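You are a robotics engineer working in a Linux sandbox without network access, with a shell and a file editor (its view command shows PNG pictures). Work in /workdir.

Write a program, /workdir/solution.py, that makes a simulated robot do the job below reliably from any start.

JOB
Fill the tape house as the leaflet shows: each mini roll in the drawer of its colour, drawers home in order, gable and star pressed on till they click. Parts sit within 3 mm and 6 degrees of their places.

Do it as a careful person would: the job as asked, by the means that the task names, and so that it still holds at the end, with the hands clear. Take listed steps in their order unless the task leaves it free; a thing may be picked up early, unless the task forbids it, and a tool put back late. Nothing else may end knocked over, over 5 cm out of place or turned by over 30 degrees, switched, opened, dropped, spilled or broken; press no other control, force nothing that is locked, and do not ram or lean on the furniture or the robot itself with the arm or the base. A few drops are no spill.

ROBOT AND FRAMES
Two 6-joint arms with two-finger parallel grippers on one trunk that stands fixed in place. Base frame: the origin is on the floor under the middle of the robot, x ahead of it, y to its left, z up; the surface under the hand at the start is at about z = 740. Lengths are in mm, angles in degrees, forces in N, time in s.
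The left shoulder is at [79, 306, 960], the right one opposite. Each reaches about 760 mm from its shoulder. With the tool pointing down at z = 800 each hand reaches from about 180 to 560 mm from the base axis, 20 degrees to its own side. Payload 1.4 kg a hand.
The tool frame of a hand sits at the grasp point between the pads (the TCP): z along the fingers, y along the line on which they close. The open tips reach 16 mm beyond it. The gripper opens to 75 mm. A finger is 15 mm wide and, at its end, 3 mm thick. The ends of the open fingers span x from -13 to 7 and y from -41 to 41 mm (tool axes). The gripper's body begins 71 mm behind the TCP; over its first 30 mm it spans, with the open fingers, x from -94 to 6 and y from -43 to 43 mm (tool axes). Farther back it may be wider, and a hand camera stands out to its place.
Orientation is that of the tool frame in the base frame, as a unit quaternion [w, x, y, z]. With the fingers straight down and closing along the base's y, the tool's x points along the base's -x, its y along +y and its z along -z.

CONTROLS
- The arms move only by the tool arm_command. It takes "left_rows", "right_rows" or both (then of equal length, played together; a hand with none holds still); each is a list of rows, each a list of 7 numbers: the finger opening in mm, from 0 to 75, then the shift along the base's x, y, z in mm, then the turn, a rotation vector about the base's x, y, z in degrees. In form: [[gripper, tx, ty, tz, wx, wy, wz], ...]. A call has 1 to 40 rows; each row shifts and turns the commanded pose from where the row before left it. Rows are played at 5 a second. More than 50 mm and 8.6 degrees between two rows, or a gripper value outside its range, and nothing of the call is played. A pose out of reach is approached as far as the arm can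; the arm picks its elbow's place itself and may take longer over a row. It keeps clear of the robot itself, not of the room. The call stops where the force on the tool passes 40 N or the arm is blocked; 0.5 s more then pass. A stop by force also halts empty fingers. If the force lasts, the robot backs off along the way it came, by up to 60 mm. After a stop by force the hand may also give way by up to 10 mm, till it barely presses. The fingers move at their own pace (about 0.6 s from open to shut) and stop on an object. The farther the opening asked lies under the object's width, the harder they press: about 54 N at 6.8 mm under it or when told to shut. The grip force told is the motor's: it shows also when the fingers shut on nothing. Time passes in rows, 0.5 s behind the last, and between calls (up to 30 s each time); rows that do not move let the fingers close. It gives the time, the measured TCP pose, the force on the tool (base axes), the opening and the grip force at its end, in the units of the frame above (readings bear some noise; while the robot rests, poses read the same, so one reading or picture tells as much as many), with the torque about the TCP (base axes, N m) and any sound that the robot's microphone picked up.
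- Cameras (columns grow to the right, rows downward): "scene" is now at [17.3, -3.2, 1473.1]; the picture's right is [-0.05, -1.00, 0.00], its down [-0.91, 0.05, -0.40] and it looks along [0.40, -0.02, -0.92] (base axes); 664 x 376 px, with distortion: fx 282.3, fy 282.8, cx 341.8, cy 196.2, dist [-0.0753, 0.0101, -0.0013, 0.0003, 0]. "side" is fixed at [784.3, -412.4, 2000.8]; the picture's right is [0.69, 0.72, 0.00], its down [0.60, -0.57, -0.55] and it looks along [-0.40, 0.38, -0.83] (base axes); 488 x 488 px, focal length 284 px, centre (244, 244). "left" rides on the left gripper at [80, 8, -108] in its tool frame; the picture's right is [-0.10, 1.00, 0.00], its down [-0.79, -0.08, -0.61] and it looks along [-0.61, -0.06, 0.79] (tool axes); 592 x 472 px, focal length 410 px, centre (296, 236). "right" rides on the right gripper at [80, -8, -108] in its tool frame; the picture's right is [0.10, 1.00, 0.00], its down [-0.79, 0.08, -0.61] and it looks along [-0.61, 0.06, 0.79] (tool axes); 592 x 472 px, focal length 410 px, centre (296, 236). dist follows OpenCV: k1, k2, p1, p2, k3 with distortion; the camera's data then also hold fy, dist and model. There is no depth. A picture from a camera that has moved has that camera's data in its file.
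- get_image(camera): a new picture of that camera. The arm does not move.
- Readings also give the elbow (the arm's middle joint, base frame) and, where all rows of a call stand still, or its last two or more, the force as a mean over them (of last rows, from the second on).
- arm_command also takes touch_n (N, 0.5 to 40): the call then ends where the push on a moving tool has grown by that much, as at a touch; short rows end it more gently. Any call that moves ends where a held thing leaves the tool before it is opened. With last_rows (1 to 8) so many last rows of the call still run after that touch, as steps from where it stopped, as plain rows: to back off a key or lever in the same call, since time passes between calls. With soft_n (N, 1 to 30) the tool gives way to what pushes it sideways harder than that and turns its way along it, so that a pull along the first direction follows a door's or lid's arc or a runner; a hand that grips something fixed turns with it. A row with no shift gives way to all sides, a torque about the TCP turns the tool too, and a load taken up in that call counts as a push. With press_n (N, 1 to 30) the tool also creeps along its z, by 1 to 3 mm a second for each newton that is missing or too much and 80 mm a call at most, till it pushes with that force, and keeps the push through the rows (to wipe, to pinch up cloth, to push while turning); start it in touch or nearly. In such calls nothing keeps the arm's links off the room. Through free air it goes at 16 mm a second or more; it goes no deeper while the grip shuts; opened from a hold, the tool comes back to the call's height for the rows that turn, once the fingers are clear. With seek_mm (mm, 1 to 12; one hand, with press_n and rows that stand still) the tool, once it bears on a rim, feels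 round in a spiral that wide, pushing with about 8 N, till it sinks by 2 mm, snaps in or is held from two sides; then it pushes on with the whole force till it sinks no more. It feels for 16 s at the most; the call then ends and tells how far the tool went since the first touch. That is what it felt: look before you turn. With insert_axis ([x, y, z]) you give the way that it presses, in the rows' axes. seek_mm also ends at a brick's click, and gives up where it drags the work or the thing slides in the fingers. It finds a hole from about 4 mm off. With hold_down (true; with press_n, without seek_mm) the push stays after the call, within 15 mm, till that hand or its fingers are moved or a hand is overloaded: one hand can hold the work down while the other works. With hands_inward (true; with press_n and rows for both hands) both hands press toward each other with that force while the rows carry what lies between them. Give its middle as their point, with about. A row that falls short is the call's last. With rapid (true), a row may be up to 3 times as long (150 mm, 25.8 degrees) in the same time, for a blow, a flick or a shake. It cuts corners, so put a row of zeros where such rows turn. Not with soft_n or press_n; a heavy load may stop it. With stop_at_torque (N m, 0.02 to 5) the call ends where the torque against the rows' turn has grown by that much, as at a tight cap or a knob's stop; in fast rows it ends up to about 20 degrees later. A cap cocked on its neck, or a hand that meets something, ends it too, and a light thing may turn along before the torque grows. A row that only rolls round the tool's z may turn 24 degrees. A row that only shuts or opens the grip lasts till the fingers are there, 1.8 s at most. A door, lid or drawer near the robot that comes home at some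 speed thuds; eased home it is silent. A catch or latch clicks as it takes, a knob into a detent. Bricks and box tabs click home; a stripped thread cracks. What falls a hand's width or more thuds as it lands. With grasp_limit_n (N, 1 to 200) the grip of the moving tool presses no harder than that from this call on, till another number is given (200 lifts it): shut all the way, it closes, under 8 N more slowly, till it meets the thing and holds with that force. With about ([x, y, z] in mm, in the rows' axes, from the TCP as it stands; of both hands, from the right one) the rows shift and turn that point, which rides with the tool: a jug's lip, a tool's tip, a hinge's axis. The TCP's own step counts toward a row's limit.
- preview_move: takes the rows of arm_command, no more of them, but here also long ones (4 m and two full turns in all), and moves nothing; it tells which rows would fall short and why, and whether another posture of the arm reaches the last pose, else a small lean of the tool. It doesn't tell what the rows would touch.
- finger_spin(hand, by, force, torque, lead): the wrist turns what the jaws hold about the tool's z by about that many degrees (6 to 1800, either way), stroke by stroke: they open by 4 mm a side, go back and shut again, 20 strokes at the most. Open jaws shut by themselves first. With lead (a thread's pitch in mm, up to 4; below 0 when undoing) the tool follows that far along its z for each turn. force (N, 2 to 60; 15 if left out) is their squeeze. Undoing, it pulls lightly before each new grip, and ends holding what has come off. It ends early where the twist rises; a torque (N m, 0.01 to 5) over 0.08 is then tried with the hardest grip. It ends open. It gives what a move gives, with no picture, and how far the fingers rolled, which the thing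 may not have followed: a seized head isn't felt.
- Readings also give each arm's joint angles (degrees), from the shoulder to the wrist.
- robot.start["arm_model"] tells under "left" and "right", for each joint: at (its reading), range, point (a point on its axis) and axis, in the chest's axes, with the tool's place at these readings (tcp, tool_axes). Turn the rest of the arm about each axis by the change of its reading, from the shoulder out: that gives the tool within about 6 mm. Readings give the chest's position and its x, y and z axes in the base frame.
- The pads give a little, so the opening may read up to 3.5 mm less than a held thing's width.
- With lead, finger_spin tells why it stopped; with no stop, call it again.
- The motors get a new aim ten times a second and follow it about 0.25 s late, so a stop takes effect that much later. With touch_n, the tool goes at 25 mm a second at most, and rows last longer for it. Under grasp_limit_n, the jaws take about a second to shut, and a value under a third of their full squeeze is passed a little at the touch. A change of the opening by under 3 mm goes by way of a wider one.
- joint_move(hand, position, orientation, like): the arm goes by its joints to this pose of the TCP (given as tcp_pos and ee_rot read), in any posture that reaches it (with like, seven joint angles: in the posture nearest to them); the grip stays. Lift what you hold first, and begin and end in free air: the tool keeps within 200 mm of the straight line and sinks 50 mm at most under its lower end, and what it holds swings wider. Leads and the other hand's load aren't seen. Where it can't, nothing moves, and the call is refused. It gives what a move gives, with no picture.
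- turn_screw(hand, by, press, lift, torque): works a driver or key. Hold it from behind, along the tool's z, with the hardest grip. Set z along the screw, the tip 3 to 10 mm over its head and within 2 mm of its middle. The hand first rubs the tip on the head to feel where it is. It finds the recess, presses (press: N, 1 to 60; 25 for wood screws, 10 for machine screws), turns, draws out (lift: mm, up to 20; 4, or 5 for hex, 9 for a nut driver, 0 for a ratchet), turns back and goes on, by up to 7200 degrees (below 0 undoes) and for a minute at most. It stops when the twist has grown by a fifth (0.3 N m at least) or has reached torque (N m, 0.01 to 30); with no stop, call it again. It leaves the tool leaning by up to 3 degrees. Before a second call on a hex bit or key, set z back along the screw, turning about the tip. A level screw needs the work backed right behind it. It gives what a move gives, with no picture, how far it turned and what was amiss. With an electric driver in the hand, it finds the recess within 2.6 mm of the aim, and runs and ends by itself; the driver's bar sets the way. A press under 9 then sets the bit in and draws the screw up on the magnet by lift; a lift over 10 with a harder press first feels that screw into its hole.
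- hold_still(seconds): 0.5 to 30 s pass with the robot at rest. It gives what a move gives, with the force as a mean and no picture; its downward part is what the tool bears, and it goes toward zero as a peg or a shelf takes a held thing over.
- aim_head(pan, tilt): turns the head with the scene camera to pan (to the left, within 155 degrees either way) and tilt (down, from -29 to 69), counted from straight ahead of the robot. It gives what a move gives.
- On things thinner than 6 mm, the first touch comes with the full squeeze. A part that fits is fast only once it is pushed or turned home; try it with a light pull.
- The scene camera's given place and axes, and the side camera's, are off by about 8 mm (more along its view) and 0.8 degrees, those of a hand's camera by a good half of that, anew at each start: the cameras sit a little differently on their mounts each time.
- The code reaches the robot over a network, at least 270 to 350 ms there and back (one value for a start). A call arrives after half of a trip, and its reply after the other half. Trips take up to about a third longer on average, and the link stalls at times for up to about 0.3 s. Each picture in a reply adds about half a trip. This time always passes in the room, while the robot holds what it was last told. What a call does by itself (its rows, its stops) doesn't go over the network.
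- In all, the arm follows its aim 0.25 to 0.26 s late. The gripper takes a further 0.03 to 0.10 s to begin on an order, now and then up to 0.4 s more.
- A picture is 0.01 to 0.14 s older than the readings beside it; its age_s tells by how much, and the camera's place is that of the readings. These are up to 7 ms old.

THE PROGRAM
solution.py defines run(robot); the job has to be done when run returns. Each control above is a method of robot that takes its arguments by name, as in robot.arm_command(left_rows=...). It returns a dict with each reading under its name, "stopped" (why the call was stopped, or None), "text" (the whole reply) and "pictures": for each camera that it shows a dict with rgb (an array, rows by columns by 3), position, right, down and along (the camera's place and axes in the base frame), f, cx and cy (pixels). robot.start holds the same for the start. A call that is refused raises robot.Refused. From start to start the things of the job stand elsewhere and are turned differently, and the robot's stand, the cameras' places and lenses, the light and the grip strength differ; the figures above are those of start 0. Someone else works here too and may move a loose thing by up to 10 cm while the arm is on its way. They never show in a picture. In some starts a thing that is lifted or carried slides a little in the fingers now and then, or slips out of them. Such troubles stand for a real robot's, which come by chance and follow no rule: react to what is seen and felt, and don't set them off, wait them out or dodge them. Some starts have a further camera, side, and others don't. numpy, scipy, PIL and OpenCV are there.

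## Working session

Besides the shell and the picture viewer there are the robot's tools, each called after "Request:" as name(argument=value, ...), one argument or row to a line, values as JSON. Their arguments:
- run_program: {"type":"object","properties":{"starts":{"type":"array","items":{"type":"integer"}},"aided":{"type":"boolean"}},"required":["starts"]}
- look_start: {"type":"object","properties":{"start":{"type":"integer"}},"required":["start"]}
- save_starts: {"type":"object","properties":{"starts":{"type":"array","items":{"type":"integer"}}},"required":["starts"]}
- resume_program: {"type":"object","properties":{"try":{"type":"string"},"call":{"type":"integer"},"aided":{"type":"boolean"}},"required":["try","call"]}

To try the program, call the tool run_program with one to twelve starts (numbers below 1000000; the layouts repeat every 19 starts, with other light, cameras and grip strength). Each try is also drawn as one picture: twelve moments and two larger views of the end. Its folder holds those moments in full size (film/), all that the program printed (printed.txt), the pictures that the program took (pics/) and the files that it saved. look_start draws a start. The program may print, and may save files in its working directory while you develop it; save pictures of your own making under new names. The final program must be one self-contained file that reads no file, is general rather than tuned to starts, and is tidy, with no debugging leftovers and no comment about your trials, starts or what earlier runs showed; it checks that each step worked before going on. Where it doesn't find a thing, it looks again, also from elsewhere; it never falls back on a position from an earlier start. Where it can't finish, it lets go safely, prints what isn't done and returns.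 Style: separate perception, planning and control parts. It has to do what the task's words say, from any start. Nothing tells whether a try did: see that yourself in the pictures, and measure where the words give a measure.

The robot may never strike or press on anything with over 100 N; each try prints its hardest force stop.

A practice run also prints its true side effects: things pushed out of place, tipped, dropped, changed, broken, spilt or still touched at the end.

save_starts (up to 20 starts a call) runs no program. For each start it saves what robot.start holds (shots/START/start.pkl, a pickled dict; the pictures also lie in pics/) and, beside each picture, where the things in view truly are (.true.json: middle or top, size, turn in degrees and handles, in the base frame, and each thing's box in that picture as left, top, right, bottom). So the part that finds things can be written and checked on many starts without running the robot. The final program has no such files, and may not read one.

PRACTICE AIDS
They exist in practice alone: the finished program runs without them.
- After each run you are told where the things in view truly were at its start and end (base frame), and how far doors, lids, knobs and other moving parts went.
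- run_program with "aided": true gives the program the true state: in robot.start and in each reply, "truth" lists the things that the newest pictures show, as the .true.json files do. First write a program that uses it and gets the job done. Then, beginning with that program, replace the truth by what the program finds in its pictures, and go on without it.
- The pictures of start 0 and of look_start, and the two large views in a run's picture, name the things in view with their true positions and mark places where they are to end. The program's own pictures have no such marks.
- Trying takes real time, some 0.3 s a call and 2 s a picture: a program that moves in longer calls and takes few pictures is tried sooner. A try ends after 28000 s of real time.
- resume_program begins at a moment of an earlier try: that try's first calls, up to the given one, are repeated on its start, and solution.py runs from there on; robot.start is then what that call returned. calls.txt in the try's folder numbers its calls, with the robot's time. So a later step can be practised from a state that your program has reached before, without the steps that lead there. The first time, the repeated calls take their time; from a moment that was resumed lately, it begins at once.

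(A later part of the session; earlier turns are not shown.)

```bash
cd /workdir/dev; cat > r5.py <<'E'
from m2 import *
import glob,re
def show(tag,side,T,q=None):
    C=Chain(side,[0,0,960.]);q=C.solve(T);fr=C.frames(q)
    cam=carry(T,(80,8*side,-108));b=carry(T,BODY_BALLS[:,:3])
    ahead=np.min([np.maximum(b[:,2]-top,b[:,0]-front) for top,front in TRUNK],axis=0)-BODY_BALLS[:,3]
    print(tag,side,'cam',cam.round(),'model %.0f'%ahead.min(),'ball',ahead.argmin(),'elbow',fr[2][:3,3].round(),'wrist',fr[3][:3,3].round(),fr[4][:3,3].round())
seen=set()
for run in sorted(glob.glob('../runs/022*_start*')):
    for k,(n,kw,d) in enumerate(logs(run)):
        if n=='arm_command' and "robot's body" in d.get('text',''):
            h='left' if 'left_rows' in kw else 'right';key=tuple(np.round(np.array(d[h+'_tcp_pos'])/4))
            if key in seen: continue
            seen.add(key);show(run[8:]+' %d'%k,1 if h=='left' else -1,pose(d[h+'_tcp_pos'],quat(d[h+'_ee_rot'])))
o=pickle.load(open('../runs/016_start0/pre.pkl','rb'))
for y,tilt,yaw,z,t in o:
    m=re.search(r"row (\d+): the arm would meet the robot's body",t)
    if m and z<900: show('pre y%d t%d yaw%d z%d'%(y,tilt,yaw,z),1,shift(400-8*(int(m[1])-1),y,z)@pointing(yaw,tilt))
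E
python3 r5.py | cut -c1-170
```

```text
022_start38 471 1 cam [191.  24. 838.] model 0 ball 66 elbow [ 141.  186. 1195.] wrist [ 249.   37. 1023.] [264.  15. 954.]
022_start38 474 1 cam [193.  19. 837.] model 3 ball 66 elbow [ 143.  184. 1194.] wrist [ 251.   33. 1022.] [266.  11. 953.]
022_start38 618 -1 cam [192. -14. 842.] model 1 ball 66 elbow [ 145. -178. 1191.] wrist [ 255.  -21. 1026.] [267.  -3. 956.]
022_start39 184 -1 cam [192.  15. 843.] model 1 ball 66 elbow [ 143. -171. 1188.] wrist [ 250.   -6. 1029.] [264.  16. 960.]
022_start39 269 1 cam [192. -52. 841.] model 2 ball 67 elbow [ 150.  155. 1177.] wrist [ 259.  -19. 1030.] [261. -22. 956.]
022_start39 693 1 cam [193.  15. 838.] model 2 ball 66 elbow [ 141.  185. 1195.] wrist [ 248.   33. 1024.] [264.  10. 956.]
022_start39 698 1 cam [194.  18. 833.] model 3 ball 66 elbow [ 146.  180. 1191.] wrist [ 252.   32. 1018.] [268.  11. 948.]
022_start39 701 1 cam [192.  19. 837.] model 2 ball 66 elbow [ 143.  183. 1193.] wrist [ 250.   33. 1022.] [265.  11. 953.]
022_start39 704 1 cam [194.  16. 837.] model 3 ball 66 elbow [ 143.  183. 1194.] wrist [ 250.   33. 1022.] [266.  10. 953.]
022_start47 743 -1 cam [191.  22. 837.] model 0 ball 67 elbow [ 150. -153. 1175.] wrist [ 255.   18. 1022.] [266.  37. 952.]
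022_start51 679 -1 cam [248. 120. 848.] model 6 ball 34 elbow [ 143.  -59. 1081.] wrist [ 224.  173. 1024.] [234. 203. 957.]
022_start52 578 1 cam [190.  15. 844.] model -1 ball 67 elbow [ 142.  187. 1195.] wrist [ 252.   34. 1027.] [267.  14. 957.]
022_start52 581 1 cam [192.  17. 844.] model 1 ball 66 elbow [ 140.  189. 1197.] wrist [ 250.   36. 1028.] [266.  14. 960.]
022_start53 295 -1 cam [194.  96. 814.] model 4 ball 66 elbow [ 152. -112. 1144.] wrist [ 248.   83. 1014.] [245.  78. 940.]
022_start53 450 1 cam [194. 116. 846.] model 2 ball 66 elbow [ 129.  234. 1213.] wrist [ 251.  119. 1024.] [273.  98. 957.]
022_start53 451 1 cam [194. 116. 846.] model 2 ball 66 elbow [ 129.  234. 1213.] wrist [ 251.  119. 1024.] [273.  98. 957.]
022_start53 453 1 cam [194. 116. 846.] model 2 ball 66 elbow [ 129.  234. 1213.] wrist [ 250.  119. 1024.] [273.  98. 957.]
pre y-70 t0 yaw20 z760 1 cam [106. -90. 868.] model -8 ball 58 elbow [ 142.  124. 1158.] wrist [ 225.  -55. 1000.] [225. -55. 926.]
pre y-70 t20 yaw-50 z760 1 cam [182.  21. 834.] model -19 ball 66 elbow [ 142.  135. 1166.] wrist [ 227.  -36. 1001.] [238. -58. 931.]
pre y-70 t20 yaw-50 z830 1 cam [142.  21. 904.] model 21 ball 66 elbow [ 110.  169. 1195.] wrist [ 189.  -36. 1071.] [ 198.  -58. 1001.]
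pre y-70 t20 yaw-15 z760 1 cam [182. -33. 834.] model -12 ball 66 elbow [ 161.  126. 1152.] wrist [ 264.  -50. 1003.] [273. -66. 931.]
pre y-70 t20 yaw-15 z830 1 cam [ 78. -33. 904.] model -36 ball 66 elbow [ 101.  161. 1192.] wrist [ 165.  -53. 1074.] [ 169.  -66. 1001.]
pre y-70 t20 yaw20 z760 1 cam [ 180. -101.  834.] model -10 ball 67 elbow [ 166.  114. 1139.] wrist [ 271.  -71. 1005.] [273. -75. 931.]
pre y-70 t20 yaw20 z830 1 cam [  84. -101.  904.] model -26 ball 67 elbow [ 109.  142. 1180.] wrist [ 178.  -76. 1075.] [ 177.  -75. 1001.]
pre y-70 t33 yaw-50 z760 1 cam [181.  32. 807.] model -21 ball 66 elbow [ 133.  151. 1180.] wrist [204.   7. 986.] [222. -29. 923.]
pre y-70 t33 yaw-50 z830 1 cam [141.  32. 877.] model 2 ball 66 elbow [  98.  197. 1208.] wrist [ 168.    7. 1057.] [182. -29. 993.]
pre y-70 t33 yaw-15 z760 1 cam [184. -30. 807.] model -10 ball 66 elbow [ 150.  133. 1162.] wrist [238. -30. 991.] [252. -56. 923.]
pre y-70 t33 yaw-15 z830 1 cam [ 80. -30. 877.] model -34 ball 66 elbow [  92.  172. 1199.] wrist [ 143.  -35. 1064.] [148. -56. 993.]
pre y-70 t33 yaw20 z760 1 cam [ 183. -106.  807.] model -7 ball 67 elbow [ 157.  105. 1135.] wrist [251. -84. 997.] [254. -88. 923.]
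pre y-70 t33 yaw20 z830 1 cam [  79. -106.  877.] model -31 ball 67 elbow [  99.  129. 1173.] wrist [ 151.  -94. 1067.] [150. -88. 993.]
pre y-70 t48 yaw-50 z760 1 cam [160.  38. 773.] model -42 ball 66 elbow [ 120.  151. 1183.] wrist [159.  52. 955.] [179.   2. 904.]
pre y-70 t48 yaw-50 z830 1 cam [184.  38. 843.] model -18 ball 66 elbow [ 106.  205. 1210.] wrist [ 180.   51. 1024.] [203.   2. 974.]
pre y-70 t48 yaw-15 z760 1 cam [169. -28. 773.] model -26 ball 66 elbow [ 131.  131. 1168.] wrist [189.  -7. 965.] [205. -46. 904.]
pre y-70 t48 yaw-15 z830 1 cam [185. -28. 843.] model -10 ball 66 elbow [ 120.  170. 1194.] wrist [ 203.   -7. 1034.] [221. -46. 974.]
pre y-70 t48 yaw20 z760 1 cam [ 168. -108.  773.] model -23 ball 67 elbow [ 137.   89. 1127.] wrist [ 207. -102.  978.] [ 208. -102.  904.]
pre y-70 t48 yaw20 z830 1 cam [ 184. -108.  843.] model -7 ball 67 elbow [ 136.  114. 1152.] wrist [ 222.  -99. 1048.] [ 224. -102.  974.]
pre y0 t0 yaw-50 z760 1 cam [163.  66. 868.] model -6 ball 66 elbow [ 147.  135. 1165.] wrist [ 236.  -34. 1000.] [236. -34. 926.]
pre y0 t0 yaw-50 z830 1 cam [155.  66. 938.] model 34 ball 66 elbow [ 128.  165. 1189.] wrist [ 228.  -34. 1070.] [228. -34. 996.]
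pre y0 t0 yaw-15 z760 1 cam [101.  28. 868.] model -13 ball 48 elbow [ 137.  149. 1177.] wrist [ 219.  -11. 1000.] [219. -11. 926.]
pre y0 t0 yaw-15 z830 1 cam [101.  28. 938.] model -12 ball 66 elbow [ 120.  182. 1199.] wrist [ 219.  -11. 1070.] [219. -11. 996.]
pre y0 t0 yaw20 z760 1 cam [106. -20. 868.] model -8 ball 58 elbow [ 139.  163. 1185.] wrist [ 225.   15. 1000.] [225.  15. 926.]
pre y0 t0 yaw20 z830 1 cam [106. -20. 938.] model -2 ball 67 elbow [ 119.  199. 1206.] wrist [ 225.   15. 1070.] [225.  15. 996.]
pre y0 t20 yaw-50 z760 1 cam [182.  91. 834.] model -19 ball 66 elbow [ 138.  174. 1191.] wrist [ 225.   33. 1001.] [238.  12. 931.]
pre y0 t20 yaw-50 z830 1 cam [142.  91. 904.] model 21 ball 66 elbow [  98.  221. 1215.] wrist [ 187.   34. 1071.] [ 198.   12. 1001.]
pre y0 t20 yaw-15 z760 1 cam [182.  37. 834.] model -12 ball 66 elbow [ 157.  166. 1180.] wrist [ 261.   20. 1003.] [273.   4. 931.]
pre y0 t20 yaw-15 z830 1 cam [ 78.  37. 904.] model -36 ball 66 elbow [  91.  215. 1214.] wrist [ 164.   18. 1074.] [ 169.    4. 1001.]
pre y0 t20 yaw20 z760 1 cam [180. -31. 834.] model -10 ball 67 elbow [ 161.  155. 1172.] wrist [ 269.    0. 1005.] [273.  -5. 931.]
pre y0 t20 yaw20 z830 1 cam [ 84. -31. 904.] model -26 ball 67 elbow [ 100.  196. 1208.] wrist [ 177.   -5. 1075.] [ 177.   -5. 1001.]
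pre y0 t33 yaw-50 z760 1 cam [181. 102. 807.] model -21 ball 66 elbow [ 129.  189. 1199.] wrist [200.  75. 986.] [222.  41. 923.]
pre y0 t33 yaw-50 z830 1 cam [141. 102. 877.] model 2 ball 66 elbow [  84.  249. 1222.] wrist [ 165.   77. 1056.] [182.  41. 993.]
pre y0 t33 yaw-15 z760 1 cam [184.  40. 807.] model -10 ball 66 elbow [ 146.  172. 1187.] wrist [234.  41. 990.] [252.  14. 923.]
pre y0 t33 yaw-15 z830 1 cam [ 80.  40. 877.] model -34 ball 66 elbow [  82.  227. 1218.] wrist [ 141.   37. 1063.] [148.  14. 993.]
pre y0 t33 yaw20 z760 1 cam [183. -36. 807.] model -7 ball 67 elbow [ 153.  146. 1170.] wrist [249. -10. 997.] [254. -18. 923.]
pre y0 t33 yaw20 z830 1 cam [ 79. -36. 877.] model -31 ball 67 elbow [  93.  183. 1204.] wrist [ 151.  -22. 1067.] [150. -18. 993.]
pre y0 t48 yaw-50 z760 1 cam [160. 108. 773.] model -42 ball 66 elbow [ 123.  180. 1197.] wrist [154. 120. 954.] [179.  72. 904.]
pre y0 t48 yaw-50 z830 1 cam [184. 108. 843.] model -18 ball 66 elbow [  91.  251. 1221.] wrist [ 174.  118. 1024.] [203.  72. 974.]
pre y0 t48 yaw-15 z760 1 cam [161.  42. 773.] model -34 ball 66 elbow [ 127.  165. 1189.] wrist [178.  64. 964.] [197.  24. 904.]
pre y0 t48 yaw-15 z830 1 cam [185.  42. 843.] model -10 ball 66 elbow [ 109.  216. 1212.] wrist [ 198.   64. 1032.] [221.  24. 974.]
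pre y0 t48 yaw20 z760 1 cam [168. -38. 773.] model -23 ball 67 elbow [ 136.  128. 1164.] wrist [205. -27. 978.] [208. -32. 904.]
pre y0 t48 yaw20 z830 1 cam [184. -38. 843.] model -7 ball 67 elbow [ 127.  163. 1188.] wrist [ 220.  -24. 1047.] [224. -32. 974.]
pre y70 t0 yaw-50 z760 1 cam [163. 136. 868.] model -6 ball 66 elbow [ 144.  175. 1190.] wrist [ 236.   36. 1000.] [236.  36. 926.]
pre y70 t0 yaw-50 z830 1 cam [155. 136. 938.] model 34 ball 66 elbow [ 116.  213. 1211.] wrist [ 228.   36. 1070.] [228.  36. 996.]
pre y70 t0 yaw-15 z760 1 cam [109.  98. 868.] model -6 ball 66 elbow [ 137.  188. 1197.] wrist [ 227.   59. 1000.] [227.  59. 926.]
pre y70 t0 yaw-15 z830 1 cam [101.  98. 938.] model -12 ball 66 elbow [ 106.  231. 1216.] wrist [ 219.   59. 1070.] [219.  59. 996.]
pre y70 t0 yaw20 z760 1 cam [106.  50. 868.] model -8 ball 58 elbow [ 134.  203. 1204.] wrist [ 225.   85. 1000.] [225.  85. 926.]
pre y70 t0 yaw20 z830 1 cam [106.  50. 938.] model -2 ball 67 elbow [ 101.  246. 1220.] wrist [ 225.   85. 1070.] [225.  85. 996.]
pre y70 t20 yaw-50 z760 1 cam [182. 161. 834.] model -19 ball 66 elbow [ 131.  213. 1208.] wrist [ 222.  102. 1001.] [238.  82. 931.]
pre y70 t20 yaw-50 z830 1 cam [142. 161. 904.] model 21 ball 66 elbow [  77.  273. 1224.] wrist [ 185.  103. 1071.] [ 198.   82. 1001.]
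pre y70 t20 yaw-15 z760 1 cam [182. 107. 834.] model -12 ball 66 elbow [ 150.  204. 1199.] wrist [ 258.   90. 1002.] [273.  74. 931.]
pre y70 t20 yaw-15 z830 1 cam [ 78. 107. 904.] model -36 ball 66 elbow [  74.  272. 1224.] wrist [ 162.   89. 1073.] [ 169.   74. 1001.]
pre y70 t20 yaw20 z760 1 cam [180.  39. 834.] model -10 ball 67 elbow [ 155.  195. 1194.] wrist [ 267.   72. 1005.] [273.  65. 931.]
pre y70 t20 yaw20 z830 1 cam [ 84.  39. 904.] model -26 ball 67 elbow [  84.  251. 1222.] wrist [ 176.   67. 1075.] [ 177.   65. 1001.]
pre y70 t33 yaw-50 z760 1 cam [181. 172. 807.] model -21 ball 66 elbow [ 124.  226. 1212.] wrist [195. 142. 985.] [222. 111. 923.]
pre y70 t33 yaw-50 z830 1 cam [141. 172. 877.] model 2 ball 66 elbow [  58.  304. 1223.] wrist [ 160.  145. 1056.] [182. 111. 993.]
pre y70 t33 yaw-15 z760 1 cam [184. 110. 807.] model -10 ball 66 elbow [ 141.  209. 1203.] wrist [229. 110. 988.] [252.  84. 923.]
pre y70 t33 yaw-15 z830 1 cam [ 80. 110. 877.] model -34 ball 66 elbow [  65.  288. 1224.] wrist [ 138.  109. 1062.] [148.  84. 993.]
pre y70 t33 yaw20 z760 1 cam [183.  34. 807.] model -7 ball 67 elbow [ 148.  187. 1193.] wrist [245.  63. 996.] [254.  52. 923.]
pre y70 t33 yaw20 z830 1 cam [ 79.  34. 877.] model -31 ball 67 elbow [  82.  240. 1220.] wrist [ 150.   52. 1067.] [150.  52. 993.]
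pre y70 t48 yaw-50 z760 1 cam [160. 178. 773.] model -42 ball 66 elbow [ 132.  205. 1205.] wrist [146. 186. 954.] [179. 142. 904.]
pre y70 t48 yaw-50 z830 1 cam [184. 178. 843.] model -18 ball 66 elbow [  63.  297. 1224.] wrist [ 167.  183. 1024.] [203. 142. 974.]
pre y70 t48 yaw-15 z760 1 cam [161. 112. 773.] model -34 ball 66 elbow [ 130.  195. 1202.] wrist [171. 134. 961.] [197.  94. 904.]
pre y70 t48 yaw-15 z830 1 cam [185. 112. 843.] model -10 ball 66 elbow [  91.  261. 1222.] wrist [ 191.  133. 1029.] [221.  94. 974.]
pre y70 t48 yaw20 z760 1 cam [168.  32. 773.] model -23 ball 67 elbow [ 134.  168. 1189.] wrist [201.  49. 977.] [208.  38. 904.]
pre y70 t48 yaw20 z830 1 cam [184.  32. 843.] model -7 ball 67 elbow [ 114.  214. 1211.] wrist [ 215.   52. 1046.] [224.  38. 974.]
pre y150 t0 yaw-50 z760 1 cam [163. 216. 868.] model -6 ball 66 elbow [ 137.  220. 1208.] wrist [ 236.  116. 1000.] [236. 116. 926.]
pre y150 t0 yaw-50 z830 1 cam [155. 216. 938.] model 34 ball 66 elbow [  92.  265. 1223.] wrist [ 228.  116. 1070.] [228. 116. 996.]
pre y150 t0 yaw-15 z760 1 cam [101. 178. 868.] model -13 ball 48 elbow [ 125.  234. 1214.] wrist [ 219.  139. 1000.] [219. 139. 926.]
pre y150 t0 yaw-15 z830 1 cam [101. 178. 938.] model -12 ball 66 elbow [  78.  281. 1224.] wrist [ 219.  139. 1070.] [219. 139. 996.]
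pre y150 t0 yaw20 z760 1 cam [106. 130. 868.] model -8 ball 58 elbow [ 124.  247. 1216.] wrist [ 225.  165. 1000.] [225. 165. 926.]
pre y150 t0 yaw20 z830 1 cam [ 98. 130. 938.] model -10 ball 67 elbow [  65.  295. 1224.] wrist [ 217.  165. 1070.] [217. 165. 996.]
pre y150 t20 yaw-50 z760 1 cam [182. 241. 834.] model -19 ball 66 elbow [ 118.  255. 1219.] wrist [ 218.  177. 1001.] [238. 162. 931.]
pre y150 t20 yaw-50 z830 1 cam [142. 241. 904.] model 21 ball 66 elbow [  35.  325. 1218.] wrist [ 180.  180. 1071.] [ 198.  162. 1001.]
pre y150 t20 yaw-15 z760 1 cam [182. 187. 834.] model -12 ball 66 elbow [ 140.  245. 1213.] wrist [ 253.  168. 1001.] [273. 154. 931.]
pre y150 t20 yaw-15 z830 1 cam [ 78. 187. 904.] model -36 ball 66 elbow [  33.  337. 1216.] wrist [ 157.  170. 1072.] [ 169.  154. 1001.]
pre y150 t20 yaw20 z760 1 cam [180. 119. 834.] model -10 ball 67 elbow [ 144.  239. 1210.] wrist [ 261.  153. 1004.] [273. 145. 931.]
pre y150 t20 yaw20 z830 1 cam [ 84. 119. 904.] model -26 ball 67 elbow [  49.  315. 1221.] wrist [ 173.  151. 1075.] [ 177.  145. 1001.]
pre y150 t33 yaw-50 z760 1 cam [181. 252. 807.] model -21 ball 66 elbow [ 112.  265. 1221.] wrist [189. 213. 986.] [222. 191. 923.]
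pre y150 t33 yaw-50 z830 1 cam [141. 252. 877.] model 2 ball 66 elbow [  -0.  354. 1204.] wrist [ 152.  218. 1056.] [182. 191. 993.]
pre y150 t33 yaw-15 z760 1 cam [184. 190. 807.] model -10 ball 66 elbow [ 133.  248. 1215.] wrist [221. 186. 987.] [252. 164. 923.]
pre y150 t33 yaw-15 z830 1 cam [104. 190. 877.] model -10 ball 66 elbow [  23.  345. 1212.] wrist [ 150.  191. 1059.] [172. 164. 993.]
pre y150 t33 yaw20 z760 1 cam [183. 114. 807.] model -7 ball 67 elbow [ 139.  232. 1210.] wrist [237. 146. 994.] [254. 132. 923.]
pre y150 t33 yaw20 z830 1 cam [ 79. 114. 877.] model -31 ball 67 elbow [  53.  314. 1222.] wrist [ 146.  138. 1067.] [150. 132. 993.]
pre y150 t48 yaw-50 z830 1 cam [184. 258. 843.] model -18 ball 66 elbow [   7.  329. 1212.] wrist [ 157.  247. 1025.] [203. 222. 974.]
pre y150 t48 yaw-15 z760 1 cam [169. 192. 773.] model -26 ball 66 elbow [ 145.  226. 1207.] wrist [166. 209. 956.] [205. 174. 904.]
pre y150 t48 yaw-15 z830 1 cam [185. 192. 843.] model -10 ball 66 elbow [  55.  304. 1223.] wrist [ 179.  207. 1026.] [221. 174. 974.]
pre y150 t48 yaw20 z760 1 cam [168. 112. 773.] model -23 ball 67 elbow [ 131.  212. 1207.] wrist [192. 137. 974.] [208. 118. 904.]
pre y150 t48 yaw20 z830 1 cam [184. 112. 843.] model -7 ball 67 elbow [  87.  270. 1223.] wrist [ 205.  139. 1042.] [224. 118. 974.]
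pre y240 t0 yaw-50 z760 1 cam [163. 306. 868.] model -6 ball 66 elbow [ 125.  266. 1219.] wrist [ 236.  206. 1000.] [236. 206. 926.]
pre y240 t0 yaw-50 z830 1 cam [155. 306. 938.] model 34 ball 66 elbow [  53.  304. 1222.] wrist [ 228.  206. 1070.] [228. 206. 996.]
pre y240 t0 yaw-15 z760 1 cam [117. 268. 868.] model -6 ball 66 elbow [ 120.  275. 1220.] wrist [ 235.  229. 1000.] [235. 229. 926.]
pre y240 t0 yaw-15 z830 1 cam [133. 268. 938.] model 20 ball 66 elbow [  63.  299. 1223.] wrist [ 251.  229. 1070.] [251. 229. 996.]
pre y240 t0 yaw20 z760 1 cam [106. 220. 868.] model -8 ball 58 elbow [ 109.  287. 1222.] wrist [ 225.  255. 1000.] [225. 255. 926.]
pre y240 t0 yaw20 z830 1 cam [106. 220. 938.] model -2 ball 67 elbow [  29.  309. 1219.] wrist [ 225.  255. 1070.] [225. 255. 996.]
pre y240 t20 yaw-50 z760 1 cam [182. 331. 834.] model -19 ball 66 elbow [ 100.  289. 1223.] wrist [ 218.  257. 1002.] [238. 252. 931.]
pre y240 t20 yaw-50 z830 1 cam [142. 331. 904.] model 21 ball 66 elbow [ -29.  331. 1198.] wrist [ 177.  259. 1072.] [ 198.  252. 1001.]
pre y240 t20 yaw-15 z760 1 cam [182. 277. 834.] model -12 ball 66 elbow [ 127.  282. 1219.] wrist [ 249.  250. 1001.] [273. 244. 931.]
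pre y240 t20 yaw-15 z830 1 cam [126. 277. 904.] model 12 ball 66 elbow [  -6.  324. 1208.] wrist [ 193.  252. 1071.] [ 217.  244. 1001.]
pre y240 t20 yaw20 z760 1 cam [180. 209. 834.] model -10 ball 67 elbow [ 130.  279. 1219.] wrist [ 254.  241. 1002.] [273. 235. 931.]
pre y240 t20 yaw20 z830 1 cam [ 84. 209. 904.] model -26 ball 67 elbow [ -32.  351. 1192.] wrist [ 162.  243. 1073.] [ 177.  235. 1001.]
pre y240 t33 yaw-50 z760 1 cam [181. 342. 807.] model -21 ball 66 elbow [  95.  296. 1224.] wrist [190. 285. 990.] [222. 281. 923.]
pre y240 t33 yaw-50 z830 1 cam [141. 342. 877.] model 2 ball 66 elbow [ -73.  321. 1174.] wrist [ 149.  286. 1060.] [182. 281. 993.]
pre y240 t33 yaw-15 z760 1 cam [184. 280. 807.] model -10 ball 66 elbow [ 123.  285. 1220.] wrist [213. 263. 986.] [252. 254. 923.]
pre y240 t33 yaw-15 z830 1 cam [120. 280. 877.] model 2 ball 66 elbow [ -55.  341. 1183.] wrist [ 150.  268. 1056.] [188. 254. 993.]
pre y240 t33 yaw20 z760 1 cam [183. 204. 807.] model -7 ball 67 elbow [ 126.  273. 1219.] wrist [224. 234. 990.] [254. 222. 923.]
pre y240 t33 yaw20 z830 1 cam [111. 204. 877.] model 1 ball 67 elbow [ -20.  352. 1197.] wrist [ 159.  236. 1062.] [182. 222. 993.]
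pre y240 t48 yaw-50 z830 1 cam [184. 348. 843.] model -18 ball 66 elbow [ -26.  293. 1202.] wrist [ 164.  309. 1036.] [203. 312. 974.]
pre y240 t48 yaw-15 z830 1 cam [185. 282. 843.] model -10 ball 66 elbow [   4.  312. 1212.] wrist [ 167.  276. 1024.] [221. 264. 974.]
pre y240 t48 yaw20 z760 1 cam [168. 202. 773.] model -23 ball 67 elbow [ 138.  251. 1214.] wrist [172. 230. 965.] [208. 208. 904.]
pre y240 t48 yaw20 z830 1 cam [184. 202. 843.] model -7 ball 67 elbow [  37.  313. 1220.] wrist [ 186.  229. 1034.] [224. 208. 974.]
```

```bash
cd /workdir/dev; ./e <<'E'
sub('60','TRUNK = ((860.0, 170.0), (1000.0, 90.0))','TRUNK = ((865.0, 187.0), (1000.0, 95.0))')
sub('70','''                self.aim = self.joints
                self.aim_error.loosen(np.arange(6), floating(3.0, 0.6))''','''                self.aim = self.joints
                self.aim_error.loosen(np.arange(6), floating(3.0, 0.6))
                self.mishaps.append(self.frames(aims[-1])[-1])''')
sub('66','grid((-90, -105, -120), (-60, 0, 60)','grid((-80, -92, -105, -120), (-60, 0, 60)')
sub('75','''        arm.straight(tool(20.0), house.pose @ cubby @ CHECKING_SEATS[arm.chain.side], speed=150.0, grip=70.0)
''','''        arm.straight(tool(14.0), speed=40.0, touching=True)
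        arm.straight(tool(20.0), house.pose @ cubby @ CHECKING_SEATS[arm.chain.side], speed=120.0, grip=70.0)
''')
E
grep -n -v "str err\|nudge" ../runs/022_start40/notes.txt | cut -c1-170 | awk 'NR<=75'
```

```text
1:[32 58] gather
2:[32 58] bring_near purple roll
3:[32 58] bring_near blue drawer
4:[32 58] bring_near red roll
5:[32 58] bring_near orange roll
6:[32 58] bring_near orange drawer
7:[32 58] bring_near yellow roll
8:[32 58] bring_near green roll
9:[32 58] bring_near green drawer
10:[32 58] bring_near purple drawer
11:[32 58] bring_near white drawer
12:[32 58] bring_near white roll
13:[32 58] bring_near pink drawer
14:[32 58] bring_near pink roll
15:[32 58] bring_near blue roll
16:[32 58] bring_near red drawer
17:[32 58] bring_near yellow drawer
18:[32 58] carry_out purple drawer Move(left c41 w48 tilt15 tw0@0 -> [525. 225.] yaw0 [])
19:[32 58] pick left purple drawer Grasp(w48 tilt15)
20:[35 70]    see purple drawer 0.73/1.00 m0
22:[37 72]    see purple drawer 0.67/1.00 m0
23:[37 72] clasp left purple drawer Grasp(w48 tilt15)
25:[40 77]    see purple drawer 0.62/0.95 m0 [-0.9 -0.1  1.6  0.  -0.1  0.1]
26:[40 77] set_down left
28:[43 83] release left
30:[46 86]    see purple drawer 0.70/1.00 m0
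31:[46 86] slide yellow drawer Move(left c640 w3 tilt54 tw0@-18 -> [654. 439.] yaw-74 [])
32:[49 92] !! the yellow drawer does not show where it should
33:[49 92]    see yellow drawer None m5
34:[49 92] find yellow drawer
35:[51 96] bring_near yellow drawer
36:[51 96] slide yellow drawer Move(left c640 w3 tilt54 tw0@-18 -> [654. 439.] yaw-74 [])
37:[54 101] !! the yellow drawer does not show where it should
38:[54 101]    see yellow drawer None m5
39:[54 101] find yellow drawer
40:[56 105] bring_near yellow drawer
41:[56 105] slide yellow drawer Move(left c641 w3 tilt54 tw0@-18 -> [654. 439.] yaw-74 [])
42:[59 110] !! the yellow drawer does not show where it should
43:[59 110]    see yellow drawer None m5
44:[59 110] find yellow drawer
45:[61 114] bring_near yellow drawer
46:[61 114] slide yellow drawer Move(left c641 w3 tilt54 tw0@-18 -> [654. 439.] yaw-74 [])
47:[64 119] !! the yellow drawer does not show where it should
48:[64 119]    see yellow drawer None m5
49:[64 119] find yellow drawer
50:[66 123] bring_near yellow drawer
51:[66 123] slide yellow drawer Move(left c641 w3 tilt54 tw0@-18 -> [654. 439.] yaw-74 [])
52:[69 128] !! the yellow drawer does not show where it should
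53:[69 128]    see yellow drawer None m5
54:[69 128] find yellow drawer
55:[71 132] stow red
56:[71 132] carry_out white drawer Move(left c59 w48 tilt15 tw0@-0 -> [375. 250.] yaw90 [])
57:[71 132] pick left white drawer Grasp(w48 tilt15)
58:[73 137]    see white drawer 0.73/1.00 m0
60:[75 140]    see white drawer 0.70/1.00 m0
61:[75 140] clasp left white drawer Grasp(w48 tilt15)
63:[78 144]    see white drawer 0.62/0.91 m0 [-1.2  0.   2.2  0.   0.1  0.1]
64:[78 144] set_down left
66:[81 151] release left
68:[84 154]    see white drawer 0.70/1.00 m0
69:[84 154] slide house Move(right c3 w56 tilt15 tw0@-1 -> [440.  20.] yaw0 [])
70:[87 166]    see house 0.58/0.71 m0
72:[89 168]    see house 0.57/0.75 m0
74:[91 171]    see house 0.60/0.76 m0
75:[91 171] clasp right house Grasp(w56 tilt15)
76:[93 177] release right
78:[96 180]    see house 0.63/0.63 m0
79:[96 180] carry_out red roll Move(left c11 w35 tilt0 tw0@0 -> [300. 200.] yaw0 [])
80:[96 180] pick left red roll Grasp(w35 tilt0)
81:[99 192]    see red roll 0.62/1.00 m0
83:[101 194]    see red roll 0.65/1.00 m0
84:[101 194] clasp left red roll Grasp(w35 tilt0)
86:[104 198]    see red roll 0.65/0.92 m0 [-0.1 -0.2  1.8  0.8 -0.2 -0. ]
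87:[104 198] set_down left
89:[107 204] release left
```

```bash
cd /workdir/dev; cat sh1.py | head -30; grep -n -v "str err\|nudge" ../runs/022_start40/notes.txt | cut -c1-150 | tail -42; SC=0.8 COLS=2 python3 sh1.py ../runs/022_start40 48 49 51
```

```text
# show pictures at calls with model overlay: sh1.py run n1 n2 ... [-n] (-n: use current solution.py)
from replay import *
import lib
run=sys.argv[1];ns=[int(a) for a in sys.argv[2:] if a.isdigit()];ims=[];sc=float(os.environ.get('SC',1.3));crop=eval(os.environ.get('CROP','None'))
def setup(G):
    ob=G['World'].observe
    def observe(s,arm,pic,wanted=()):
        v=ob(s,arm,pic,wanted)
        if G['R'].n in ns:
            ims.append(lib.draw(pic,[(t.shape,v.guess(t)) for t in s.things],sc,crop,screens=v.hands()))
            print(G['R'].n,[(G['NOUNS'][t.shape],t.colour,round(t.sighting.support,2) if t.sighting else None,t.missed) for t in s.things if v.coverage(t)>3])
        return v
    G['World'].observe=observe
G=replay(run,max(ns)+1,src='/workdir/solution.py' if '-n' in sys.argv else None,setup=setup,quiet=True)
lib.tile(ims,min(len(ims),int(os.environ.get('COLS',2))))
415:[428 760]    feel (16.0, 0.35, -1.0, -0.5) -> 14.8 [-0.  -0.4]
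417:[430 766]    see house 0.68/0.64 m0 green drawer 0.59/0.64 m0 [ 3.2 -0.2 -0.2 -1.2 -0.   0.1]
418:[430 766]    feel (30.0, 0.0, 0.75, 0.5) -> 29.0 [1.  0.1]
419:[430 766] release left
420:[431 768] push_home left house green drawer
422:[434 775]    see house 0.67/0.74 m0
425:[437 782]    see house 0.72/0.74 m0 green drawer 0.41/0.35 m0 [-0.4 -0.5  0.2  0.   0.2  0.1]
426:[437 782] stow yellow
427:[437 782] slide yellow drawer Move(left c640 w3 tilt51 tw-12@-13 -> [655. 439.] yaw-86 [])
428:[439 788]    see yellow drawer 0.57/0.78 m0
430:[441 790]    see yellow drawer 0.49/0.82 m0
432:[443 793]    see yellow drawer 0.53/0.77 m0
434:[445 795]    see yellow drawer 0.54/0.81 m0
436:[448 797] !! the yellow drawer does not show where it should
437:[448 797]    see yellow drawer None m5
438:[448 797] find yellow drawer
439:[450 801] stow yellow
440:[450 801] slide yellow drawer Move(left c640 w3 tilt54 tw-12@-14 -> [655. 439.] yaw-85 [])
441:[452 806]    see yellow drawer 0.49/0.54 m0
443:[454 808]    see yellow drawer 0.50/0.68 m0
445:[456 810]    see yellow drawer 0.50/0.43 m0
447:[458 812]    see yellow drawer 0.50/0.58 m0
449:[461 814] !! the yellow drawer does not show where it should
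450:[461 814]    see yellow drawer None m5
451:[461 814] find yellow drawer
452:[463 818] stow yellow
453:[463 818] slide yellow drawer Move(left c639 w3 tilt54 tw-12@-14 -> [654. 439.] yaw-85 [])
454:[465 823]    see yellow drawer 0.51/0.57 m0
456:[467 825]    see yellow drawer 0.49/0.53 m0
458:[470 828] !! the yellow drawer does not show where it should
459:[470 828]    see yellow drawer None m5
460:[470 828] find yellow drawer
461:[472 832] stow yellow
462:[472 832] slide yellow drawer Move(left c633 w3 tilt51 tw0@-13 -> [650. 439.] yaw-72 [])
463:[475 837] !! the yellow drawer does not show where it should
464:[475 837]    see yellow drawer None m5
465:[475 837] find yellow drawer
466:[477 841] stow yellow
467:[477 841] slide yellow drawer Move(left c633 w3 tilt51 tw0@-13 -> [650. 439.] yaw-72 [])
468:[480 846] !! the yellow drawer does not show where it should
469:[480 846]    see yellow drawer None m5
470:[480 846] GIVE UP 
48 [("gable's rest", None, None, 0), ('gable', None, None, 0), ('drawer', 'yellow', None, 0)]
49 [("gable's rest", None, None, 0), ('gable', None, None, 0), ('drawer', 'yellow', None, 0)]
51 [("gable's rest", None, np.float64(0.73), 0), ('gable', None, np.float64(0.73), 0), ('leaflet', None, None, 0), ('drawer', 'yellow', np.float64(0.68), 0)]
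```

View /workdir/v/a.png

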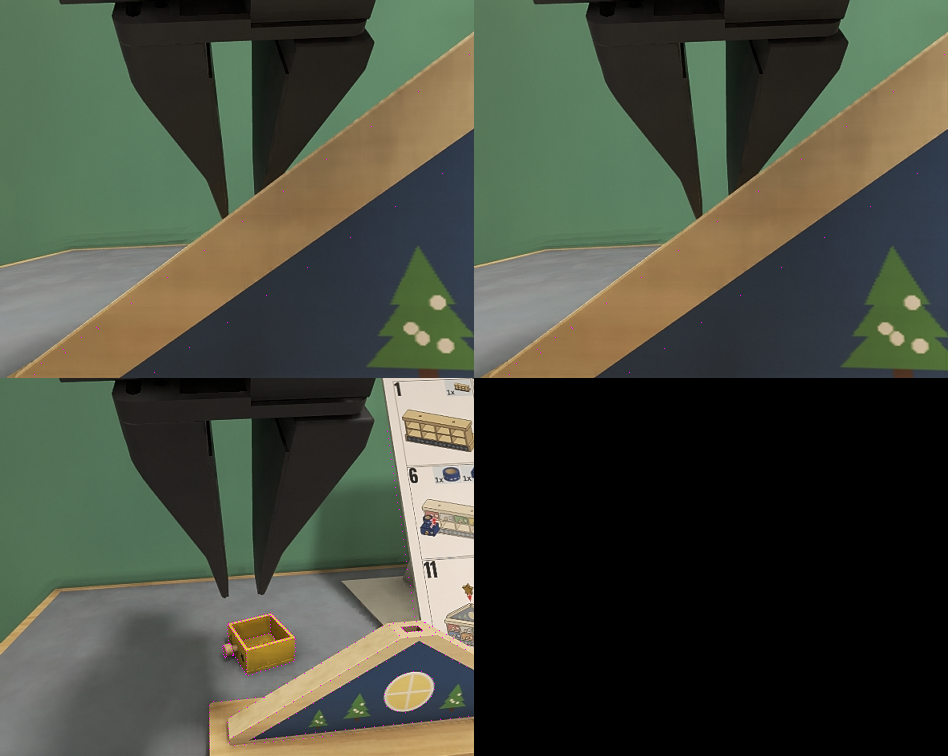

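```bash
cd /workdir/dev; grep -n -v "str err\|nudge\|bring_near" ../runs/022_start41/notes.txt | cut -c1-130 | head -42;  grep -n -v "str err\|nudge\|bring_near" ../runs/022_start41/notes.txt | cut -c1-130 | tail -32
```

```text
1:[24 41] gather
18:[24 41] carry_out green roll Move(left c72 w35 tilt30 tw0@2 -> [525. 325.] yaw0 [])
19:[24 41] pick left green roll Grasp(w35 tilt30)
20:[27 50]    see green roll 0.68/1.00 m0
22:[29 52]    see green roll 0.73/1.00 m0
24:[31 54]    see green roll 0.59/1.00 m0
26:[33 56]    see green roll 0.68/1.00 m0
27:[33 56] clasp left green roll Grasp(w35 tilt30)
29:[36 60]    see green roll 0.58/0.94 m0 [ 0.3 -0.   1.6  0.2  0.5 -0. ]
30:[36 60] set_down left
32:[39 66] release left
34:[42 69]    see green roll 0.67/1.00 m0
35:[42 69] slide orange drawer Move(left c685 w3 tilt54 tw0@22 -> [663.  93.] yaw5 [])
36:[44 75]    see orange drawer 0.49/1.00 m0
38:[46 77]    see orange drawer 0.51/1.00 m0
40:[49 79] !! the orange drawer does not show where it should
41:[49 79]    see orange drawer None m5
42:[49 79] find orange drawer
44:[51 83] stow red
45:[51 83] carry_out yellow roll Move(left c17 w35 tilt0 tw0@0 -> [400. 225.] yaw0 [])
46:[51 83] pick left yellow roll Grasp(w35 tilt0)
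47:[53 88]    see yellow roll 0.55/1.00 m0
49:[55 90]    see yellow roll 0.55/1.00 m0
50:[55 90] clasp left yellow roll Grasp(w35 tilt0)
52:[58 94]    see yellow roll 0.60/0.93 m0 [ 0.5 -0.   1.3  0.1 -0.2 -0. ]
53:[58 94] set_down left
55:[61 99] release left
57:[64 101]    see yellow roll 0.56/1.00 m0
58:[64 101] carry_out pink roll Move(right c16 w35 tilt0 tw0@0 -> [ 475. -175.] yaw0 [])
59:[64 101] pick right pink roll Grasp(w35 tilt0)
60:[67 109]    see pink roll 0.58/1.00 m0
62:[69 111]    see pink roll 0.65/1.00 m0
64:[71 113]    see pink roll 0.64/1.00 m0
65:[71 113] clasp right pink roll Grasp(w35 tilt0)
67:[74 117]    see pink roll 0.61/0.97 m0 [ 0.1  0.3  0.3  0.1  0.4 -0. ]
68:[74 117] set_down right
70:[77 123] release right
72:[80 125]    see pink roll 0.58/1.00 m0
73:[80 125] slide house Move(left c1 w56 tilt15 tw0@1 -> [440.  20.] yaw0 [])
74:[83 134]    see house 0.53/0.70 m0
76:[85 137]    see house 0.49/0.73 m0
77:[85 137] clasp left house Grasp(w56 tilt15)
419:[409 694]    see house 0.54/0.45 m0
422:[412 702]    see house 0.56/0.64 m0 blue drawer 0.49/0.34 m0 [ 0.4 -0.1  0.1 -0.   0.2 -0.2]
423:[412 702] stow orange
424:[412 702] carry_out orange drawer Move(left c138 w48 tilt47 tw0@0 -> [363.  24.] yaw-0 [])
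425:[412 702] pick left orange drawer Grasp(w48 tilt47)
426:[415 708] !! the orange drawer does not show where it should
427:[415 708]    see orange drawer None m7
428:[415 708] find orange drawer
429:[419 715] stow orange
430:[419 715] carry_out orange drawer Move(left c109 w48 tilt47 tw0@0 -> [363.  24.] yaw-0 [])
431:[419 715] pick left orange drawer Grasp(w48 tilt47)
432:[422 718]    see orange drawer 0.49/1.00 m0
434:[424 722]    see orange drawer 0.54/1.00 m0
435:[424 722] !! a pose is out of reach
436:[424 722] stow orange
437:[424 722] slide orange drawer Move(left c775 w3 tilt51 tw0@22 -> [699. 154.] yaw8 [])
438:[427 726] !! the orange drawer does not show where it should
439:[427 726]    see orange drawer None m7
440:[427 726] find orange drawer
441:[429 730] stow orange
442:[429 730] carry_out orange drawer Move(left c116 w48 tilt47 tw0@0 -> [363.  24.] yaw-0 [])
443:[429 730] pick left orange drawer Grasp(w48 tilt47)
444:[432 734]    see orange drawer 0.50/1.00 m0
446:[434 738]    see orange drawer 0.40/1.00 m0
447:[434 738] !! a pose is out of reach
448:[434 738] stow orange
449:[434 738] slide orange drawer Move(left c778 w3 tilt51 tw0@22 -> [700. 155.] yaw7 [])
450:[436 743]    see orange drawer 0.56/1.00 m0
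452:[438 747]    see orange drawer 0.55/1.00 m0
454:[440 749]    see orange drawer 0.54/1.00 m0
455:[440 749] !! the orange drawer has moved
456:[440 749] GIVE UP 
```

```bash
cd /workdir/dev; SC=0.7 COLS=3 python3 sh1.py ../runs/022_start41 46 48 414 424 426 440; python3 - <<'E'
from m2 import *
L=logs('../runs/022_start41')
for k in (46,51,415,419,424,429,440):
    T=L[k][2].get('truth') or [];T=T if isinstance(T,list) else sum(T.values(),[])
    print(k,[(t['centre'],t['yaw']) for t in T if t['name']=='little drawer' and t['centre'][0]>700], L[k-1][2].get('left_tcp_pos'),L[k-1][2].get('left_joint angles'))
E
```

```text
46 [('drawer', 'orange', np.float64(0.51), 0), ('gable', None, None, 0), ('leaflet', None, None, 0)]
48 [('drawer', 'orange', None, 0), ("gable's rest", None, None, 0), ('gable', None, None, 0), ('leaflet', None, None, 0)]
414 [('drawer', 'orange', None, np.int64(1)), ('leaflet', None, None, 0)]
424 [('drawer', 'orange', np.float64(0.54), 0), ('leaflet', None, None, 0)]
426 [('drawer', 'orange', None, np.int64(1)), ('gable', None, None, 0), ('leaflet', None, None, 0)]
440 [('drawer', 'orange', np.float64(0.54), 0), ("gable's rest", None, None, 0), ('gable', None, None, 0), ('leaflet', None, None, 0)]
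Stopped, as the orange drawer has moved. Not done: the orange roll and drawer; the purple roll and drawer; the pink roll and drawer; the gable; putting the gable's rest back; the star; putting the star's block back; the last check; taking the hands away.
calls 441 t 754.3 cpu 77
46 [([753.0, 184.0, 753.0], -86.0)] [739.2, 203.6, 804.4] [10.4, 71.4, 0.0, 48.6, 4.0, 101.9, 9.3]
51 [([741.0, 184.0, 753.0], -82.0)] [598.5, 157.4, 895.4] [14.2, 46.6, 0.0, 61.8, 38.6, 88.2, 0.7]
415 [([741.0, 184.0, 753.0], -82.0)] None None
419 [([741.0, 184.0, 753.0], -82.0)] [597.8, 156.9, 893.5] [16.9, 49.3, 0.0, 56.7, 45.0, 104.4, 30.4]
424 [([741.0, 184.0, 753.0], -82.0)] [734.1, 183.8, 806.1] [12.1, 81.9, 0.0, 22.1, 27.7, 103.8, 15.5]
429 [([741.0, 184.0, 753.0], -82.0)] [597.9, 158.1, 896.9] [14.3, 46.3, 0.0, 62.0, 38.7, 88.7, 1.4]
440 [([741.0, 184.0, 753.0], -82.0)] [725.3, 202.0, 806.3] [11.3, 69.1, 0.0, 50.9, 7.2, 105.3, 13.1]
```

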